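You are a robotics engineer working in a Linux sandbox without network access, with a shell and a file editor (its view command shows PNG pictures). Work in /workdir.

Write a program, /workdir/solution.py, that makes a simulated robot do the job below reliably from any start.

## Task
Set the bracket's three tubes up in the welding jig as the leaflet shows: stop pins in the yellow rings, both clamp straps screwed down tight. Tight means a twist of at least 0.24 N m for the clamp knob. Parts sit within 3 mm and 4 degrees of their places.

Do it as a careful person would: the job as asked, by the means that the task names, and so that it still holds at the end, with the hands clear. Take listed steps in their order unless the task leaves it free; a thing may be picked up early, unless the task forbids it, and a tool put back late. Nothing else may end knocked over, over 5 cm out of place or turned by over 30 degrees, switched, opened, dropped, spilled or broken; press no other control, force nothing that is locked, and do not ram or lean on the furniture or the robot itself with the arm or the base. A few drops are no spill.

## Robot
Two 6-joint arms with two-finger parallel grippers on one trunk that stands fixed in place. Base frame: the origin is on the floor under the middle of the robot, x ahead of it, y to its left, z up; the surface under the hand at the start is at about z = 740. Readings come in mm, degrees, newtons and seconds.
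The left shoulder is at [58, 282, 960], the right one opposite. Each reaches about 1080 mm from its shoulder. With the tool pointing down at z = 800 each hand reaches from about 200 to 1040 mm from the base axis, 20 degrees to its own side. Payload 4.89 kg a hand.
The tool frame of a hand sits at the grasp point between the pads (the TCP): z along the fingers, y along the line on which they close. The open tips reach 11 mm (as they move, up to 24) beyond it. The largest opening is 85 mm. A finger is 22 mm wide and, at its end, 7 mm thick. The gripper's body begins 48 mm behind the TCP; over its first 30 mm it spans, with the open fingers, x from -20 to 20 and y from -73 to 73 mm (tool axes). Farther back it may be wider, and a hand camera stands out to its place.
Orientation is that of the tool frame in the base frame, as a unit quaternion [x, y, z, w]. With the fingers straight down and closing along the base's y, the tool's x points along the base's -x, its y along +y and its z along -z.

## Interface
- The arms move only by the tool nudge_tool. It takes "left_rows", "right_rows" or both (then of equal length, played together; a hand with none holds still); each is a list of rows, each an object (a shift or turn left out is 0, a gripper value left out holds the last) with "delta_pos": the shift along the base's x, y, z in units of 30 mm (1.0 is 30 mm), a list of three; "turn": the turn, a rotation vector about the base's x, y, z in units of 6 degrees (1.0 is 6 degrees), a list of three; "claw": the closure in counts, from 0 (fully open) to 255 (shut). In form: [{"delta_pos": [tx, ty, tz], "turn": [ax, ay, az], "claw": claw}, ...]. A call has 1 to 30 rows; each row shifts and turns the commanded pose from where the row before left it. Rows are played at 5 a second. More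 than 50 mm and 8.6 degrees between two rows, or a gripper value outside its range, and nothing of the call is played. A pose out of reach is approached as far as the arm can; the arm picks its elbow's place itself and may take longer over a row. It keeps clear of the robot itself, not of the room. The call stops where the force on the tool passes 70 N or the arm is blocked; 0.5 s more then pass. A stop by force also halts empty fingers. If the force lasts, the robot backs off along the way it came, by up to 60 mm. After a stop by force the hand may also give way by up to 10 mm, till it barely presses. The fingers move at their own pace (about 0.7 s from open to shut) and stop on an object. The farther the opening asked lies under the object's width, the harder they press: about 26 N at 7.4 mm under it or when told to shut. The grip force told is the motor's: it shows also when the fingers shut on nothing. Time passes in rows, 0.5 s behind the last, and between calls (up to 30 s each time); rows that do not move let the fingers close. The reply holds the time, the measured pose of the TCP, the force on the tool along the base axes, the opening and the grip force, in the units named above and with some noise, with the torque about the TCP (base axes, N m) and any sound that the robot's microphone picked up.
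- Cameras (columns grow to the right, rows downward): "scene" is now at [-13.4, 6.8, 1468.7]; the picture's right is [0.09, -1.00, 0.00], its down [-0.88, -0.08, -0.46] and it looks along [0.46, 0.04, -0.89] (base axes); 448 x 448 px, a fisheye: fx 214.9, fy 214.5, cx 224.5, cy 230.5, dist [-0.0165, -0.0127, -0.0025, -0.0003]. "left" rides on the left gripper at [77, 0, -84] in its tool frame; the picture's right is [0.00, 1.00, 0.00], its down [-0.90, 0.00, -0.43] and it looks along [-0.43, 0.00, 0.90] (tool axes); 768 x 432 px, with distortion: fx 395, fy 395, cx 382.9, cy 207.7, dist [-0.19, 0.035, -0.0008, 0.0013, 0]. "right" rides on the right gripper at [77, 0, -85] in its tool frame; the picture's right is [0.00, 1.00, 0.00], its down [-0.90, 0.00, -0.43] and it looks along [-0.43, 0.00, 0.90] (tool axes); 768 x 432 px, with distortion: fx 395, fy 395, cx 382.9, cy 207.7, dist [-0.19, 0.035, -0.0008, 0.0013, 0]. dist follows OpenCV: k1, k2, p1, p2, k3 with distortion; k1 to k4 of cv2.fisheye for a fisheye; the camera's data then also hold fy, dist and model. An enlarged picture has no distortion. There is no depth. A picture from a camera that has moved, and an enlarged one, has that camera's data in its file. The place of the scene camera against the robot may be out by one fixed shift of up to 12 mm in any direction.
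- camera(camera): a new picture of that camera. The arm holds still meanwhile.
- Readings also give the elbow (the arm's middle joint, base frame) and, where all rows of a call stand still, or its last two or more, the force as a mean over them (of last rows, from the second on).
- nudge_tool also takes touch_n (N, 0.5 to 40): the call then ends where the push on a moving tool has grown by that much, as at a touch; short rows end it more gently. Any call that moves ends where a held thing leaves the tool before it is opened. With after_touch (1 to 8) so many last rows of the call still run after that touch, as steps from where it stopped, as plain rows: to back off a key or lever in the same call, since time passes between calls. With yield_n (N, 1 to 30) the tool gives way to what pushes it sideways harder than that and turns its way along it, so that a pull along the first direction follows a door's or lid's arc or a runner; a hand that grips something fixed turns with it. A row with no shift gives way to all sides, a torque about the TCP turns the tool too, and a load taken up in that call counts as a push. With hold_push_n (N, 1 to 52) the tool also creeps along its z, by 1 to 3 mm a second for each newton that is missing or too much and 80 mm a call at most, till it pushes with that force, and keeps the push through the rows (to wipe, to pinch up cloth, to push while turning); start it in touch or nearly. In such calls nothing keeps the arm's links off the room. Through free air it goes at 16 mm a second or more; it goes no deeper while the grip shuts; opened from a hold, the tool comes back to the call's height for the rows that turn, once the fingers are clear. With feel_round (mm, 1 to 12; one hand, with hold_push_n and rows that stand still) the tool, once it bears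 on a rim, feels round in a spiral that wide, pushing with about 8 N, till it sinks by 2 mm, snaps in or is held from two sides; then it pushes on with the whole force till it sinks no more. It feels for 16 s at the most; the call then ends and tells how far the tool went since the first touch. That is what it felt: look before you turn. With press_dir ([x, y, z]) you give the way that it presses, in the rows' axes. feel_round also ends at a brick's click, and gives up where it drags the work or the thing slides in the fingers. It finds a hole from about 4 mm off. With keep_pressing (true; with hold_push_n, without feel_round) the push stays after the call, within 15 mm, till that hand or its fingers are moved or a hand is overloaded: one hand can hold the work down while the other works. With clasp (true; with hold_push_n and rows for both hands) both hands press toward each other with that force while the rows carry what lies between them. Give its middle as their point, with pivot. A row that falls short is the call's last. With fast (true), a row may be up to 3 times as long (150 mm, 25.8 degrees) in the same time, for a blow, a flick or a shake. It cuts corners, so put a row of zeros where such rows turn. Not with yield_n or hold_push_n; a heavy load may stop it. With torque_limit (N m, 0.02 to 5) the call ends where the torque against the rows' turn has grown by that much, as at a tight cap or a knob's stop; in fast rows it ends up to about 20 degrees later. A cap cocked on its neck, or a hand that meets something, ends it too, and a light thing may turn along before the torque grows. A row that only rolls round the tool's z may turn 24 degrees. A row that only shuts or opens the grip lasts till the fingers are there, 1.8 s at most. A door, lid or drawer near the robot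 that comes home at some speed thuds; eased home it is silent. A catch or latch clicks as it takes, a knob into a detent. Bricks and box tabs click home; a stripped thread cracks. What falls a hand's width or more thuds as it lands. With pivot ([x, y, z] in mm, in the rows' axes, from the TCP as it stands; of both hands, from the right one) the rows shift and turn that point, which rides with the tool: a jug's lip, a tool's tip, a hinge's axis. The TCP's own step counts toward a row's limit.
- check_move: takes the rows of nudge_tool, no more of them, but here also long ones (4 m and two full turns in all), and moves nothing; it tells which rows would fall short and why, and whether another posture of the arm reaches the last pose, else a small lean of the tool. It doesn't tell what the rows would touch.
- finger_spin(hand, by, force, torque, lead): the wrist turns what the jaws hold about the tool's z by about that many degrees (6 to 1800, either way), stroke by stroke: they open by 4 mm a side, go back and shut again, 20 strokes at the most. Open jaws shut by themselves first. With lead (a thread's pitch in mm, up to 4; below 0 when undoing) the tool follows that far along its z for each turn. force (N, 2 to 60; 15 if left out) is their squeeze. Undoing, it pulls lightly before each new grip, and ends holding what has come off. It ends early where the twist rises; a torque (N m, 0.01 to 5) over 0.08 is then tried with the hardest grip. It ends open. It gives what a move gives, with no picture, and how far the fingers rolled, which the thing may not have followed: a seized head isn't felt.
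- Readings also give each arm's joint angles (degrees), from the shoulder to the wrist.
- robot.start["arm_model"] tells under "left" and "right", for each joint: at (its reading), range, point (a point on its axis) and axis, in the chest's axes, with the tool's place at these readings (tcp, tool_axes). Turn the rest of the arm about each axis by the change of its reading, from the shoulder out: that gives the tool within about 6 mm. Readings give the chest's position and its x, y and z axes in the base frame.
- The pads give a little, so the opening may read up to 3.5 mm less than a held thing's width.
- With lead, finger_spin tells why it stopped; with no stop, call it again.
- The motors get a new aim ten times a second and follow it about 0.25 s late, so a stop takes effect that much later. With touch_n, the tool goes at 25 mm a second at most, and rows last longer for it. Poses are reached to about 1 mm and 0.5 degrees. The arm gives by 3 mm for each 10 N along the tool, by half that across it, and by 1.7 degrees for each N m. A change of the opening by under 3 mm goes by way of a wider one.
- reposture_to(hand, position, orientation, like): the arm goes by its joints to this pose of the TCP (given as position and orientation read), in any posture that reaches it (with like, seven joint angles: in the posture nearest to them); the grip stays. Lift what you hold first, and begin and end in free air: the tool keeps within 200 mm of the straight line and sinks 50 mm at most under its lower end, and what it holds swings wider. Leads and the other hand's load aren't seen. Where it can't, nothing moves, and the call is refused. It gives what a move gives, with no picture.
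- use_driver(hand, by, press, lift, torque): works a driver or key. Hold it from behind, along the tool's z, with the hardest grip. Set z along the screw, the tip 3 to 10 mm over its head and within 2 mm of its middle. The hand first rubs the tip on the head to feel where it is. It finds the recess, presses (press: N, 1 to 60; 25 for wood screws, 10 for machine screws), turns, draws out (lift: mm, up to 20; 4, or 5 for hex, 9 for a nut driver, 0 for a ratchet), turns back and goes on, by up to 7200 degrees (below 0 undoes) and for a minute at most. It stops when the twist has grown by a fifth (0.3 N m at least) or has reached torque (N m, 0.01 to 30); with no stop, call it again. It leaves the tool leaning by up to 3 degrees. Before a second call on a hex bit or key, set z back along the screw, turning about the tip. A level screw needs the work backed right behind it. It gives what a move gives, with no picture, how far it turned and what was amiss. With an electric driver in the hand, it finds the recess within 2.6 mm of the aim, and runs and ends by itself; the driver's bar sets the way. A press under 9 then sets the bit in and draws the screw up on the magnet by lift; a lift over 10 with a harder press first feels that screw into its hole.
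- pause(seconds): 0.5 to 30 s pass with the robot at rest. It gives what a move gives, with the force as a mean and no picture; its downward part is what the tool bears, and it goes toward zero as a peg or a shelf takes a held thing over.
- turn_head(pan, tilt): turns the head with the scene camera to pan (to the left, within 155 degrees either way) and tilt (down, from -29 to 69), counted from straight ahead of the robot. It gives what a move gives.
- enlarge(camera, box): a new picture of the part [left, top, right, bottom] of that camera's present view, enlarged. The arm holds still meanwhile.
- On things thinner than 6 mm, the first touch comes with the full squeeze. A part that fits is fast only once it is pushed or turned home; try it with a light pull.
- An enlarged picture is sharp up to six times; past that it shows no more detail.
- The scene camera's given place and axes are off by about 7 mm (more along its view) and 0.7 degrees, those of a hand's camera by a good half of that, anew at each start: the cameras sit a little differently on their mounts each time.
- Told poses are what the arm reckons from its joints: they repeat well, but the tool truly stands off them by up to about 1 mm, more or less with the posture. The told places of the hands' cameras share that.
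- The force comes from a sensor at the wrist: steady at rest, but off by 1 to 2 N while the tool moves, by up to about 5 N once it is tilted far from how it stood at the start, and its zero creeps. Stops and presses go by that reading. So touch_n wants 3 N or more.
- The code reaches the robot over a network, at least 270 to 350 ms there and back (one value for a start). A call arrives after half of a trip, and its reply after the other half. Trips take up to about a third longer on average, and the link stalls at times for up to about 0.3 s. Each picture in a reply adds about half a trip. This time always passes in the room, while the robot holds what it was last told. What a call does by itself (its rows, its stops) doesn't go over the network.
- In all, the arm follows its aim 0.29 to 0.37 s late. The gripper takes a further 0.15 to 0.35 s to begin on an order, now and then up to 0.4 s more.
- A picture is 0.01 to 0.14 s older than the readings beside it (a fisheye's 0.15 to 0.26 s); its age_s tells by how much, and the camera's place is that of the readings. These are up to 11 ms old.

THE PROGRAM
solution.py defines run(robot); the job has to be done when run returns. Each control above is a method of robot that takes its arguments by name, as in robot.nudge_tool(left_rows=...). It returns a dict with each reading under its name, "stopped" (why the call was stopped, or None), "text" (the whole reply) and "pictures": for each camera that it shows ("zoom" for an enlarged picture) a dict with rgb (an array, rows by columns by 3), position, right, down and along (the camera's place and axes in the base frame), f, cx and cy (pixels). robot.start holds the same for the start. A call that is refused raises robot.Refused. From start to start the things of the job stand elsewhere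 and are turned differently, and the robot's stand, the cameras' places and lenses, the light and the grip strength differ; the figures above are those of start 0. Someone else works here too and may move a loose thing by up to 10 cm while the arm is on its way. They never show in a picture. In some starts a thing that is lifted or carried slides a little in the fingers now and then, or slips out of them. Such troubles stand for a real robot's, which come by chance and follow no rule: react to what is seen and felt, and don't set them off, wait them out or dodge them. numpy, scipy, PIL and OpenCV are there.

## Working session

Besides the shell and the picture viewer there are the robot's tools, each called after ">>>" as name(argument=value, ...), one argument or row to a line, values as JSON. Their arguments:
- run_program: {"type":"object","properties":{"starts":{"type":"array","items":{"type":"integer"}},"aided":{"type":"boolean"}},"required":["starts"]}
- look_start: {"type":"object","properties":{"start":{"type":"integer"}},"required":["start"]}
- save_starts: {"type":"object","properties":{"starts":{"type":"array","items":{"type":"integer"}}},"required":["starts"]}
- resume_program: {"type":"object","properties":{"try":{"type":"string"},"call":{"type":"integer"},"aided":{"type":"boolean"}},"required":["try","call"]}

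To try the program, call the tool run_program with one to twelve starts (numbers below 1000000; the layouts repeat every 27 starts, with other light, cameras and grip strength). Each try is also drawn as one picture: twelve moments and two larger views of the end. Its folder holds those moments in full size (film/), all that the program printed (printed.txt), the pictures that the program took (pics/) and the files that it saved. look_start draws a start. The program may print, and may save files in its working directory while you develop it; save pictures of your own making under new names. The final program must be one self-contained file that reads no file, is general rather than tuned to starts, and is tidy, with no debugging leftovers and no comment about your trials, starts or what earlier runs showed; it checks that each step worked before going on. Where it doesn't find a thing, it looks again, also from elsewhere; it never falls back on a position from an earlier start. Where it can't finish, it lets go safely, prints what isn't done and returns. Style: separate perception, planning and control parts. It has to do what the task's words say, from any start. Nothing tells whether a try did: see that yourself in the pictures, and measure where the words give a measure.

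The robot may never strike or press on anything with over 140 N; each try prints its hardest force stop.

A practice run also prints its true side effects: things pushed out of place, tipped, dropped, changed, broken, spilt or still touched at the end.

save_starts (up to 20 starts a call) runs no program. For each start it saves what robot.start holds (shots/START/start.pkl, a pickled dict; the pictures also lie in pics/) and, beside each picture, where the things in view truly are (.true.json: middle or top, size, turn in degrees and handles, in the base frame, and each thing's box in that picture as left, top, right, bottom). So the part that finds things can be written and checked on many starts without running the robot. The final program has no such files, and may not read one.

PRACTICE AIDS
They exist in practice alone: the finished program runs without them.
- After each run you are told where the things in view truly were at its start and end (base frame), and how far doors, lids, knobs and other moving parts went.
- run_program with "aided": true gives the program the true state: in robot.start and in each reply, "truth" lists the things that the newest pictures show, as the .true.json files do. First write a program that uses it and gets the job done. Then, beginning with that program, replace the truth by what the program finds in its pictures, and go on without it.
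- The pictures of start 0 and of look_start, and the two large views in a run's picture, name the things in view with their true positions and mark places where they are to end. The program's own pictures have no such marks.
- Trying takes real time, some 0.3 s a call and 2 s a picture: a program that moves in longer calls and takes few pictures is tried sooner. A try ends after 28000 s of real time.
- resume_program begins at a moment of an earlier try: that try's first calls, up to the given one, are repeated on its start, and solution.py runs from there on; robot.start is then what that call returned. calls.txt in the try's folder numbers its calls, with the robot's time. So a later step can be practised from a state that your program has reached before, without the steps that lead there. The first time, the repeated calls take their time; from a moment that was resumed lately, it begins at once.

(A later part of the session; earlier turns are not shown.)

View /workdir/runs/018_start11/film.png

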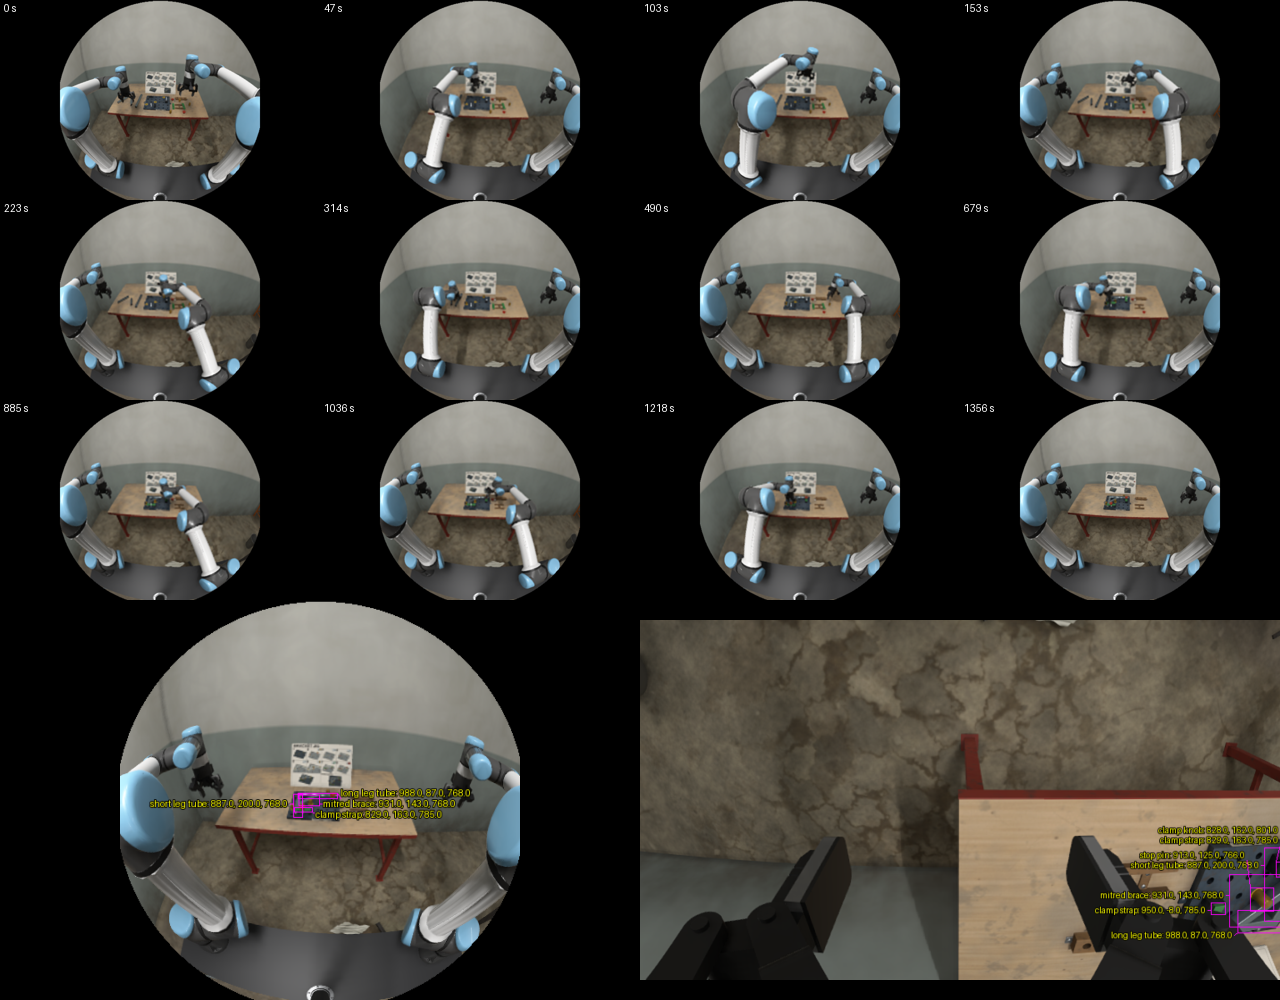

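```bash
cd /workdir; ls; ls runs | tail -20; wc -l src/*.py; cat dev/build.py; cat dev/devtail.py
```

```text
bak
dev
pics
runs
shots
solution.py
src
start0
008_start11
009_start1
010_start1
011_start1
012_start1
013_start1
014_start0
014_start10
014_start14
014_start24
014_start4
014_start6
015_start1
016_start1
017_start1
017_start2
018_start0
018_start11
018_start4
018_start6
  158 src/a_geometry.py
  196 src/b_models.py
  198 src/c_view.py
  350 src/d_parts.py
  287 src/e_plan.py
  261 src/f_control.py
  311 src/g_job.py
 1761 total
import sys,glob,re
src=''.join(open(f).read() for f in sorted(glob.glob('/workdir/src/*.py')))
if 'final' in sys.argv:
    import ast
    drop=set()
    for n in ast.walk(ast.parse(src)):
        if isinstance(n,ast.Expr) and isinstance(n.value,ast.Call) and getattr(n.value.func,'id','')=='trace': drop|=set(range(n.lineno,n.end_lineno+1))
    src=''.join(l for i,l in enumerate(src.splitlines(True),1) if i not in drop)
else:
    src+=open('/workdir/dev/devtail.py').read()
    for a in sys.argv[1:]: src+=open(a).read()
open('/workdir/solution.py','w').write(src); print(len(src.splitlines()),'lines')


# ---- development wrapper
import pickle, traceback
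np.set_printoptions(suppress=True, linewidth=250, precision=1)
DEV = {"log": [], "out": [], "views": []}
NAMES_ = {'stop pin': PIN, 'clamp knob': KNOB, 'clamp strap': STRAP, 'long leg tube': LONG, 'short leg tube': SHORT, 'mitred brace': BRACE}
def trace(*a):
    DEV["out"].append(f"[{len(DEV['log'])}] " + " ".join(str(x) for x in a))
    if DEV.get("echo"): print(DEV["out"][-1])
def truth_error(kind, pose):
    c = [t for t in DEV.get("truth") or [] if NAMES_.get(t['name']) is kind]
    if not c: return ""
    X = apply(pose, (0, 0, -7)) if kind is PIN else pose[:3, 3]
    t = min(c, key=lambda t: norm(np.array(t['centre']) - X)); ctr = np.array(t['centre'], float); ctr[2] = np.mean(t['foot_top_z'])
    return f"TRUE-this {ctr - X} yaw {0 if kind.round else wrapped(t['yaw'] - heading(pose[:3, 0]), 180):.0f} tilt {t['tilt']}"
class Recorder:
    def __init__(s, robot): s.r = robot; s.start = robot.start; s.Refused = robot.Refused
    def __getattr__(s, name):
        def call(**kw):
            out = getattr(s.r, name)(**kw)
            if out.get("truth"): DEV["truth"] = out["truth"]
            DEV["log"].append((name, kw, {k: ({c: {a: b for a, b in p.items() if a != "rgb"} for c, p in v.items()} if k == "pictures" else v) for k, v in out.items()}))
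            if out.get("stopped") and "force on the tool changed" not in out["stopped"] and "torque" not in out["stopped"]: trace("STOP", out["stopped"][:200])
            return out
        return call
_print = print
def print(*a):
    if not DEV.get("echo"): trace("PRINT", *a)
    _print(*a)
_look = Arm.look
def _recorded_look(arm, *a, **k):
    view = _look(arm, *a, **k); scene = DEV["job"].scene
    DEV["views"].append((view, dict(call=len(DEV["log"]), hand=arm.name, jig=scene.jig, leaflet=scene.leaflet.points, truth=DEV.get("truth"),
        parts=[(p.kind.name, p.pose.copy(), p.placed) for p in scene.parts], load=arm.load and (arm.load.kind.name, arm.load.pose))))
    for old, _ in DEV["views"][:-14]:
        for key in ("channels", "log_colour", "likeness"): old.__dict__.pop(key, None)
    return view
Arm.look = _recorded_look
def dump_views(path):
    pickle.dump([{**info, **{k: getattr(v, k) for k in ("told", "pose", "focal", "centre", "distortion", "size", "tool", "opening", "wood")}} for v, info in DEV["views"]], open(path, "wb"))
def run(robot):
    try:
        DEV["job"] = Job(Recorder(robot))
        DEV["job"].run()
    except Exception:
        print(traceback.format_exc()[-1200:])
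    finally:
        if not DEV.get("echo"):
            open("trace.txt", "w").write("\n".join(DEV["out"]) + "\n")
            pickle.dump(({k: v for k, v in robot.start.items() if k != "pictures"}, DEV["log"]), open("log.pkl", "wb"))
            dump_views("views.pkl")
```

```bash
cd /workdir; cat src/a_geometry.py src/b_models.py src/c_view.py
```

```text
"""Sets a bracket's three tubes up in the welding jig, in the order of the jig's leaflet.

Parts of this file: geometry and models, perception, planning, control, and the job itself.
Lengths are in mm and angles in degrees; a pose is a 4 x 4 matrix in the robot's base frame.
"""
from dataclasses import dataclass, field
from functools import cached_property, lru_cache, partial
from itertools import islice, product

import cv2
import numpy as np
from scipy.ndimage import map_coordinates
from scipy.optimize import least_squares
from scipy.spatial import ConvexHull
from scipy.spatial.transform import Rotation

# ======================================================================================
# Geometry
# ======================================================================================

UP = np.array([0.0, 0.0, 1.0])


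def frame(position=(0, 0, 0), axes=None):
    pose = np.eye(4)
    pose[:3, 3] = position
    if axes is not None:
        pose[:3, :3] = axes
    return pose


def shift(x, y, z):
    return frame((x, y, z))


def turn(axis, degrees):
    """A turn about the "x", "y" or "z" axis."""
    i, j = {"x": (1, 2), "y": (2, 0), "z": (0, 1)}[axis]
    cos, sin = np.cos(np.radians(degrees)), np.sin(np.radians(degrees))
    pose = np.eye(4)
    pose[i, i], pose[i, j], pose[j, i], pose[j, j] = cos, -sin, sin, cos
    return pose


def twist(six):
    """The pose given by a shift and a rotation vector."""
    return frame(six[:3], cv2.Rodrigues(np.radians(np.asarray(six[3:6], float)))[0])


def inverse(pose):
    return frame(-pose[:3, :3].T @ pose[:3, 3], pose[:3, :3].T)


def apply(pose, points):
    return np.asarray(points, float) @ pose[:3, :3].T + pose[:3, 3]


def moved(pose, by):
    return frame(by) @ pose


def difference(start, end):
    """The shift and the rotation vector, in base axes, that lead from one pose to another."""
    rotation = Rotation.from_matrix(end[:3, :3] @ start[:3, :3].T)
    return end[:3, 3] - start[:3, 3], rotation.as_rotvec(degrees=True)


def between(start, end, share):
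    offset, rotation = difference(start, end)
    return frame(start[:3, 3] + share * offset, twist([0, 0, 0, *(share * rotation)])[:3, :3] @ start[:3, :3])


def norm(vector):
    return float(np.linalg.norm(vector))


def wrapped(degrees, period=360.0):
    return (degrees + period / 2) % period - period / 2


def heading(vector):
    return float(np.degrees(np.arctan2(vector[1], vector[0])))


def angle_between(a, b):
    return float(np.degrees(np.arccos(np.clip(np.dot(a, b) / (norm(a) * norm(b)), -1, 1))))


def circle(radius, z, count=24):
    angles = np.linspace(0, 2 * np.pi, count, endpoint=False)
    return np.column_stack([radius * np.cos(angles), radius * np.sin(angles), np.full(count, float(z))])


def corners(xs, ys, zs):
    return np.array(list(product(xs, ys, zs)), float)


FINGERS_DOWN = turn("y", 180)


class Kinematics:
    """A six-joint arm with an offset wrist, measured from the robot's own arm model.

    A posture is (azimuth of the arm's plane, the tool's distance along that plane, its height,
    the wrist's pitch, side tilt and roll).
    """

    def __init__(self, model, chest):
        points, axes = np.array(model["point"]), np.array(model["axis"])
        normal = axes[1]

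        def in_plane(vector):
            return norm(vector - normal * (vector @ normal))

        self.shoulder = points[0] + chest
        self.span = in_plane(points[3] - points[1]) + in_plane(points[4] - points[3])
        self.side_offset = (points[5] - points[0]) @ normal
        self.wrist_link = abs((points[6] - points[5]) @ axes[5])
        self.hand_length = abs((points[5] - np.array(model["tcp"])) @ axes[6])
        self.roll_limit = min(np.abs(model["range"][6]))

    def postures(self, poses):
        poses = np.asarray(poses)
        tool = poses[..., :3, 3] - self.shoulder
        wrist = tool - self.hand_length * poses[..., :3, 2]
        radius = np.maximum(np.hypot(wrist[..., 0], wrist[..., 1]), abs(self.side_offset))
        azimuth = np.arctan2(wrist[..., 1], wrist[..., 0]) - np.arcsin(self.side_offset / radius)
        cos, sin = np.cos(azimuth)[..., None], np.sin(azimuth)[..., None]
        axes = poses[..., :3, :3] @ FINGERS_DOWN[:3, :3]
        along = cos * axes[..., 0, :] + sin * axes[..., 1, :]
        across = cos * axes[..., 1, :] - sin * axes[..., 0, :]
        return np.stack([np.degrees(azimuth),
                         tool[..., 0] * cos[..., 0] + tool[..., 1] * sin[..., 0],
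                         poses[..., 2, 3],
                         np.degrees(np.arctan2(along[..., 2], axes[..., 2, 2])),
                         np.degrees(np.arcsin(np.clip(-across[..., 2], -1, 1))),
                         np.degrees(np.arctan2(across[..., 0], across[..., 1]))], -1)

    def pose(self, posture):
        azimuth, distance, height, pitch, tilt, roll = posture
        wrist = turn("y", pitch) @ turn("x", tilt) @ turn("z", roll) @ FINGERS_DOWN
        place = shift(distance, self.side_offset + self.hand_length * wrist[1, 2], height - self.shoulder[2])
        return frame(self.shoulder) @ turn("z", azimuth) @ place @ wrist

    def spare_reach(self, postures):
        """How much farther out the tool could be in each posture."""
        postures = np.asarray(postures)
        pitch, tilt = np.radians(postures[..., 3]), np.radians(postures[..., 4])
        hand = self.hand_length * np.cos(tilt)
        out = postures[..., 1] + hand * np.sin(pitch) - self.wrist_link * np.cos(pitch)
        up = postures[..., 2] - self.shoulder[2] + hand * np.cos(pitch) + self.wrist_link * np.sin(pitch)
        return np.sqrt(np.maximum(self.span ** 2 - up ** 2, 0)) - out

    def reaches(self, poses, spare=4.0, spare_roll=4.0):
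        postures = self.postures(poses)
        return ((self.spare_reach(postures) >= spare) & (postures[..., 1] > 380)
                & (np.abs(postures[..., 5]) <= self.roll_limit - spare_roll) & (np.abs(postures[..., 4]) < 65))



# ======================================================================================
# Models: the parts, the jig and its bench, and the hand
# ======================================================================================


class Solid:
    """A convex body, as its corner points and the planes of its faces."""

    def __init__(self, points, planes=None):
        self.points = np.asarray(points, float)
        self.planes = np.unique(ConvexHull(self.points).equations.round(4), axis=0) if planes is None else planes
        self.low, self.high = self.points.min(0), self.points.max(0)

    def at(self, pose):
        normals = self.planes[:, :3] @ pose[:3, :3].T
        return Solid(apply(pose, self.points), np.column_stack([normals, self.planes[:, 3] - normals @ pose[:3, 3]]))

    def distance(self, points):
        return (points @ self.planes[:, :3].T + self.planes[:, 3]).max(-1)

    def hides(self, eye, points, grown=0.0):
        """Whether the body lies between the eye and each point."""
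        height = self.planes[:, :3] @ eye + self.planes[:, 3] - grown
        slope = (points - eye) @ self.planes[:, :3].T
        crossing = -height / np.where(np.abs(slope) < 1e-9, 1e-9, slope)
        enters = np.where(slope <= -1e-9, crossing, 0).max(-1)
        leaves = np.where(slope > -1e-9, crossing, 1).min(-1)
        return np.maximum(enters, 0) < np.minimum(leaves, 1)

    @cached_property
    def creases(self):
        """Points along the edges, each with the edge's direction, its share of the length, and both faces' normals."""
        hull = ConvexHull(self.points)
        normals = hull.equations[:, :3]
        rows = []
        for face, neighbours in enumerate(hull.neighbors):
            for corner, other in enumerate(neighbours):
                if other > face and normals[face] @ normals[other] < 0.9999:
                    a, b = self.points[np.delete(hull.simplices[face], corner)]
                    count = int(np.clip(norm(b - a) // 2, 1, 40))
                    rows += [(a + (b - a) * (i + 0.5) / count, (b - a) / count, normals[face], normals[other])
                             for i in range(count)]
        return np.array(rows).transpose(1, 0, 2)

    def skin(self, spacing):
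        """Points spread over the body's surface."""
        hull = ConvexHull(self.points)
        points = [self.points]
        for a, b, c in self.points[hull.simplices]:
            count = int(2 * max(norm(b - a), norm(c - a), norm(c - b)) / spacing) + 1
            u, v = (np.indices((count + 1, count + 1)) / count).reshape(2, -1, 1)
            points.append((a + u * (b - a) + v * (c - a))[(u + v)[:, 0] <= 1 + 1e-9])
        points = np.vstack(points)
        return points[np.unique(np.round(points / spacing), axis=0, return_index=True)[1]]


def box(xs, ys, zs):
    return Solid(corners(xs, ys, zs))


def turned_body(*profile, count=24):
    """A body of revolution from (radius, z) pairs."""
    return Solid(np.vstack([circle(radius, z, count) for radius, z in profile]))


def tube(length, mitre=0.0):
    """Square tube along x with rounded edges; a mitre shortens its +y face at both ends."""
    quarter = circle(2.5, 0, 12)[:4, :2] + 10.0
    section = np.vstack([quarter * signs for signs in product((1, -1), repeat=2)])
    return Solid([(end * (length / 2 - mitre * (y + 12.5)), y, z) for end in (1, -1) for y, z in section])


def tube_top(length, mitre=0.0):
    """The top face alone: a tube's sides mirror whatever it lies on."""
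    return Solid([(end * (length / 2 - mitre * (y + 12.5)), y, z) for end in (1, -1) for y in (-12, 12) for z in (11.5, 12.3)])


def knob_outline():
    def rim(angle, inset, z):
        radius = 17.0 + 1.8 * np.cos(np.radians(5 * angle)) - inset
        return radius * np.cos(np.radians(angle)), radius * np.sin(np.radians(angle)), z

    lobe = Solid([rim(angle, inset, z) for angle in range(-24, 25, 8) for inset, z in ((1.5, -2), (0, 0), (0, 10), (1.8, 12))])
    hub = turned_body((11, -12), (11, 0), count=16)
    return [lobe.at(turn("z", 72 * i)) for i in range(5)] + [turned_body((15.3, -1), (15.3, 11), count=15), hub]


@dataclass(eq=False)
class Kind:
    """A sort of part. Its frame has x along a bar, and z along the axis of a round part."""
    name: str
    count: int
    colour: str
    outline: list
    body: list
    width: float
    twins: list
    round: bool = False

    @cached_property
    def points(self):
        return np.vstack([solid.points for solid in self.body])

    @cached_property
    def skin(self):
        return np.vstack([solid.skin(5.0) for solid in self.body])


PIN_BODY = turned_body((12.5, -17.5), (12.5, 15.5), (10.5, 17.5))
PIN_SHANK = turned_body((5.7, -31.5), (7.7, -29.5), (7.7, -17.5), count=12)
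STRAP_BAR = box((-50, 50), (-12.5, 12.5), (-4, 4))
FOUR_FACES = [turn("x", roll) for roll in (0, 90, 180, 270)]

PIN = Kind("stop pin", 3, "gold", [PIN_BODY], [PIN_BODY, PIN_SHANK], 25, [np.eye(4)], round=True)
KNOB = Kind("clamp knob", 2, "red", knob_outline(), [turned_body((18.0, -12), (18.0, 12))], 35, [np.eye(4)], round=True)
STRAP = Kind("clamp strap", 2, "green", [STRAP_BAR], [STRAP_BAR], 25, FOUR_FACES[::2])
LONG = Kind("long tube", 1, "steel", [tube_top(250)], [tube(250)], 25, FOUR_FACES)
SHORT = Kind("short tube", 1, "steel", [tube_top(175)], [tube(175)], 25, FOUR_FACES)
BRACE = Kind("brace", 1, "steel", [tube_top(149, 1.0)], [tube(149, 1.0)], 25, [np.eye(4), turn("y", 180)])
KINDS = [PIN, KNOB, STRAP, LONG, SHORT, BRACE]


@dataclass(eq=False)
class Part:
    kind: Kind
    pose: np.ndarray
    placed: bool = False

    @property
    def centre(self):
        return self.pose[:3, 3]

    def solids(self):
        return [solid.at(self.pose) for solid in self.kind.body]


# The jig's frame lies in the middle of its top face, with x away from the robot.
RINGS = np.array([[100.0, -75, 0], [-50, 125, 0], [0, 25, 0]])
COVERED = [(-100, 25), (-100, 75), (0, -125), (50, -125), (50, 125), (100, 125), (100, 75)]
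HOLES = np.array([(x, y, 0.0) for x in range(-100, 101, 50) for y in range(-125, 126, 50) if (x, y) not in COVERED])
HOLE_RADIUS, RING_RADIUS = 7.9, 16.5
CLAMPS = [shift(37.5, -106, 0), shift(-85, 62.5, 0) @ turn("z", 90)]
STUD_TOP, BENCH_LEVEL, RAIL_LEVEL = 51.5, -16.0, -2.0

BENCH = box((-215, 485), (-600, 600), (-60, BENCH_LEVEL))
PLATE = box((-125, 125), (-150, 150), (BENCH_LEVEL, 0))
FENCE = [box((87.5, 103.5), (59, 128.5), (0, 18)), box((38, 103.5), (112.5, 128.5), (0, 18))]
STUDS = [solid.at(clamp) for clamp in CLAMPS
         for solid in (turned_body((4, 0), (4, STUD_TOP), count=8), turned_body((8, 0), (8, 6.5), count=8))]
HEELS = [solid.at(clamp) for clamp in CLAMPS
         for solid in (box((-52, -32), (-18, 18), (0, 25)), box((-52, -32), (13.5, 18), (25, 30)),
                       box((-52, -32), (-18, -13.5), (25, 30)))]
TABS = [box((-15, 15), (-168, 168), (BENCH_LEVEL, -10))]
STRAP_REST = [box((-92, -77), (-320, -210), (BENCH_LEVEL, RAIL_LEVEL)), box((-32, -17), (-320, -210), (BENCH_LEVEL, RAIL_LEVEL)),
              box((-77, -32), (-275, -255), (BENCH_LEVEL, -9))]
PIN_RACK = [box((76, 113), (-375, -225), (BENCH_LEVEL, 6)), box((85, 105), (-388, -212), (BENCH_LEVEL, -10))]
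FIXTURES = [PLATE, *FENCE, *STUDS, *HEELS, *TABS, *STRAP_REST, *PIN_RACK]
RING_MARKS = [turned_body((RING_RADIUS + 1, -0.2), (RING_RADIUS + 1, 0.2), count=12).at(frame(ring)) for ring in RINGS]

# The leaflet stands like a tent; its frame lies in the middle of its front foot.
LEAFLET = Solid([(x, y, z) for y in (-210, 210) for x, z in ((0, 0), (135, 265), (193, 0))])

CAMERA = frame((77, 0, -85), np.column_stack([(0, 1, 0), (-0.9018, 0, -0.4323), (-0.4323, 0, 0.9018)]))
WIDEST = 85.0


def finger_tip(opening):
    """How far the tips reach beyond the tool's origin."""
    return 11 + np.sqrt(57.5 ** 2 - (37 - (WIDEST - opening) / 2) ** 2) - 44


@lru_cache(maxsize=None)
def fingers(opening):
    """The pads and links of both fingers, in the tool's frame."""
    tip, y = finger_tip(opening), opening / 2
    pad = Solid([(x, y + out, tip - back) for x in (-11, 11) for out, back in ((0, 0), (7.5, 0), (7.5, 7), (0, 38), (7.5, 38))])
    back = Solid([(x, y + out, tip - back) for x in (-8, 8) for out, back in ((7.5, 7), (13, 14), (13, 38), (7.5, 38))])
    link = Solid([(x, y + out, tip - back) for x in (-14, 14) for out, back in ((0, 38), (22, 37), (31, 44), (0, 55))]
                 + [(x, side, z) for x in (-19, 19) for side, z in ((71, -72), (71, -95), (10, -95), (10, -50))])
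    return [solid.at(turn("z", yaw)) for solid in (pad, back, link) for yaw in (0, 180)]


PALM = box((-20, 20), (-40, 40), (-100, -48))
HAND_BACK = [turned_body((42, -100), (42, -190), count=12), box((-55, -30), (-18, 18), (-120, -83)),
             box((30, 98), (-25, 25), (-115, -82)), turned_body((45, -185), (70, -215), (70, -275), (45, -305), count=12)]


@lru_cache(maxsize=None)
def hand_skin(opening):
    """Points on the hand in the tool's frame, and the room that each of them needs."""
    pieces = [(solid, 3.5, 0.0) for solid in fingers(opening)[:4]] + [(solid, 8.0, 3.0) for solid in (*fingers(opening)[4:], PALM)]
    pieces += [(solid, 18.0, 12.0) for solid in HAND_BACK]
    skins = [solid.skin(spacing) for solid, spacing, _ in pieces]
    return np.vstack(skins), np.concatenate([np.full(len(skin), piece[2]) for skin, piece in zip(skins, pieces)])

# ======================================================================================
# Perception: pictures, the jig, and where the cameras truly sit
# ======================================================================================


def ramp(values, zero_at, one_at):
    return np.clip((values - zero_at) / (one_at - zero_at), 0, 1)


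class View:
    """A hand camera's picture, with the camera's place corrected by its mounting error."""

    def __init__(self, picture, mount, tool, opening, wood=None):
        self.rgb = picture["rgb"]
        u, _, vt = np.linalg.svd(np.column_stack([picture["right"], picture["down"], picture["along"]]))
        self.told = frame(picture["position"], u @ vt)
        self.pose = self.told @ mount
        self.focal = float(picture["f"])
        self.centre = np.array([picture["cx"], picture["cy"]], float) - 0.5
        self.distortion = np.array(picture.get("dist", np.zeros(5)), float)
        self.size = np.array(self.rgb.shape[1::-1])
        self.tool, self.opening, self.wood = tool, opening, wood

    @property
    def eye(self):
        return self.pose[:3, 3]

    def project(self, points, pose=None):
        pose = self.pose if pose is None else pose
        local = (np.asarray(points, float) - pose[:3, 3]) @ pose[:3, :3]
        depth = np.maximum(local[..., 2], 1.0)
        x, y = local[..., 0] / depth, local[..., 1] / depth
        k1, k2, p1, p2, k3 = self.distortion
        r2 = np.minimum(x * x + y * y, 4.0)
        gain = 1 + r2 * (k1 + r2 * (k2 + r2 * k3))
        return self.centre + self.focal * np.stack([x * gain + 2 * p1 * x * y + p2 * (r2 + 2 * x * x),
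                                                    y * gain + p1 * (r2 + 2 * y * y) + 2 * p2 * x * y], -1)

    def inside(self, pixels, border=1.0):
        return np.all((pixels >= border) & (pixels <= self.size - 1 - border), axis=-1)

    def rays(self, pixels):
        plain = (np.asarray(pixels, float).reshape(-1, 1, 2) - self.centre) / self.focal
        plain = cv2.undistortPointsIter(plain, np.eye(3), self.distortion, None, None, (3, 25, 1e-7)).reshape(-1, 2)
        rays = np.column_stack([plain, np.ones(len(plain))]) @ self.pose[:3, :3].T
        return rays / np.linalg.norm(rays, axis=1, keepdims=True)

    def on_level(self, pixels, z):
        rays = self.rays(pixels)
        return self.eye + rays * ((z - self.eye[2]) / np.minimum(rays[:, 2], -1e-3))[:, None]

    def sample(self, image, pixels):
        """The image's values at the pixels; 0 outside it."""
        return map_coordinates(image, [pixels[..., 1], pixels[..., 0]], order=1, cval=0.0)

    def plan_view(self, image, origin, xs, ys):
        """The image as it lies on the x-y plane of the frame `origin`: rows along x, columns along y."""
        grid = np.stack([*np.meshgrid(xs, ys, indexing="ij"), np.zeros((len(xs), len(ys)))], -1)
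        pixels = self.project(apply(origin, grid)).astype(np.float32)
        return cv2.remap(image, pixels[..., 0], pixels[..., 1], cv2.INTER_LINEAR)

    @cached_property
    def hand(self):
        return [solid.at(self.tool) for solid in (*fingers(round(self.opening)), PALM)]

    @cached_property
    def channels(self):
        return cv2.split(self.rgb.astype(np.float32))

    @cached_property
    def log_colour(self):
        return np.log(cv2.GaussianBlur(self.rgb.astype(np.float32), (0, 0), 0.8) + 4)

    @cached_property
    def likeness(self):
        """How much each pixel looks like each material, from 0 to 1, judged against the bench's wood."""
        red, green, blue = np.moveaxis(self.log_colour - self.wood.astype(np.float32), -1, 0)
        cold, vivid = (blue - red) / 0.56, 2 * green - red - blue
        warm = red - green + 0.4 * vivid > 0
        neutral = ramp(np.abs(vivid), 0.3, 0.2)
        unpainted = np.maximum(ramp(cv2.GaussianBlur(vivid, (0, 0), 1.3), -0.04, 0), ramp(green, -0.2, 0.1))
        return {"gold": ramp(vivid, 0.1, 0.44) * warm,
                "green": ramp(vivid, 0.2, 0.8) * ~warm,
                "red": ramp(-vivid, 0.15, 0.6),
                "steel": ramp(cold, 0.4, 0.64) * ramp(cold, 0.95, 0.8) * ramp(green, -1.3, -0.8) * neutral * unpainted,
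                "grey": ramp(cold, 0.15, 0.35) * ramp(cold, 0.95, 0.8) * neutral}

    def brightness(self):
        return np.log(cv2.GaussianBlur(self.rgb.astype(np.float32).mean(2), (0, 0), 0.7) + 15)


def hole_evidence(view, origin, xs, ys):
    """A plan view that is high on dark spots the size of the jig's holes."""
    step = xs[1] - xs[0]
    plan = view.plan_view(view.brightness(), origin, xs, ys)
    spots = cv2.GaussianBlur(plan, (0, 0), 11 / step) - cv2.GaussianBlur(plan, (0, 0), 3.5 / step)
    valid = cv2.erode((plan > 2).astype(np.uint8), np.ones((int(24 / step),) * 2, np.uint8))
    return cv2.GaussianBlur(np.clip(spots, -0.1, 0.3) * valid, (0, 0), 4 / step)


def match_holes(view, origin, reach, yaws):
    """The jig's pose near `origin` (within `reach` in x and y) that best explains the dark spots."""
    step, half = 2.0, 100
    xs, ys = (np.arange(-r - half * step, r + half * step + 1, step) for r in reach)
    evidence = hole_evidence(view, origin, xs, ys)
    rgb = view.rgb.astype(np.float32) + 15
    yellow = view.plan_view(np.clip(np.log(rgb[..., 1] / rgb[..., 2]) - 0.6, 0, 0.3), origin, xs, ys)
    yellow = cv2.GaussianBlur(yellow, (0, 0), 14 / step)
    rows, columns = len(xs) - 2 * half, len(ys) - 2 * half
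    best = (-np.inf, None)
    for yaw in yaws:
        score = np.zeros((rows, columns), np.float32)
        for image, places, weight in ((evidence, HOLES, 1.0), (yellow, RINGS, 4.0)):
            for i, j, _ in np.round(apply(turn("z", yaw), places) / step).astype(int) + half:
                score += weight * image[i:i + rows, j:j + columns]
        i, j = np.unravel_index(score.argmax(), score.shape)
        if score[i, j] > best[0]:
            best = (score[i, j], origin @ shift(xs[i + half], ys[j + half], 0) @ turn("z", yaw))
    return best[1]


def measure_holes(view, jig, slack=4.0):
    """The jig's holes that show clearly, as their places in the jig and their pixels."""
    image = view.brightness()
    angles = np.linspace(0, 2 * np.pi, 40, endpoint=False)
    spokes = np.column_stack([np.cos(angles), np.sin(angles), np.zeros(40)])
    design = spokes + UP
    places, pixels = [], []
    for hole in HOLES:
        ringed = any(np.array_equal(hole, ring) for ring in RINGS)
        radius, sign = (RING_RADIUS, -1) if ringed else (HOLE_RADIUS, 1)
        centre = hole.copy()
        for span in (slack, 2.0, 1.5):
            radii = np.arange(radius - span - 0.5, radius + span + 0.5, 0.1)
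            at = view.project(apply(jig, centre + spokes[:, None] * radii[:, None]))
            if not view.inside(at).all():
                break
            profile = view.sample(image, at)
            rise = sign * (profile[:, 10:] - profile[:, :-10])
            found = radii[rise.argmax(1) + 5]
            weights = np.ones(40)
            for _ in range(8):
                fit = np.linalg.lstsq(design * weights[:, None], found * weights, rcond=None)[0]
                errors = found - design @ fit
                weights = 1 / np.hypot(1, errors / 0.25)
            centre[:2] += fit[:2]
        else:
            if (np.abs(errors) < 0.55).mean() > 0.8 and abs(fit[2] - radius) < 0.9 and np.median(rise.max(1)) > 0.04:
                places.append(hole)
                pixels.append(view.project(apply(jig, centre)))
    return np.array(places).reshape(-1, 3), np.array(pixels).reshape(-1, 2)


@dataclass
class Sighting:
    """The jig's holes as one picture shows them."""
    view: View
    places: np.ndarray
    pixels: np.ndarray

    @classmethod
    def of(cls, view, jig, reach=(16, 16), yaws=(-1, 0, 1)):
        return cls(view, *measure_holes(view, match_holes(view, jig, reach, yaws)))

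    def errors(self, jig, camera=None):
        return (self.view.project(apply(jig, self.places), camera) - self.pixels).ravel() * 395 / self.view.focal


def calibrate(sightings, jig):
    """The camera's mounting error and the jig's pose that agree with sightings from several sides."""
    def poses(x):
        return twist(x[:6]), jig @ twist([*x[6:9], 0, 0, x[9]])

    def residuals(x):
        mount, pose = poses(x)
        arm_errors = x[10:].reshape(-1, 6)
        seen = [s.errors(pose, s.view.told @ twist(error) @ mount) / 0.3 for s, error in zip(sightings, arm_errors)]
        return np.concatenate([*seen, x[:3] / 6, x[3:6] / 0.8, (arm_errors / ([0.5] * 3 + [0.06] * 3)).ravel()])

    start = least_squares(lambda x: residuals(np.r_[x, np.zeros(6 * len(sightings))]), np.zeros(10)).x
    fit = least_squares(residuals, np.r_[start, np.zeros(6 * len(sightings))], loss="soft_l1", f_scale=2.0)
    return poses(fit.x)


def jig_from_here(view, jig):
    """The jig's pose as this one picture has it, which takes out the arm's local error."""
    sighting = Sighting(view, *measure_holes(view, jig, 3.0))
    if len(sighting.places) < 3:
        return jig

    def pose(x):
        return frame(x[:3]) @ jig @ turn("z", x[3])

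    fit = least_squares(lambda x: np.r_[sighting.errors(pose(x)) / 0.3, x / [1.0, 1.0, 0.5, 0.1]],
                        np.zeros(4), loss="soft_l1")
    return pose(fit.x)
```

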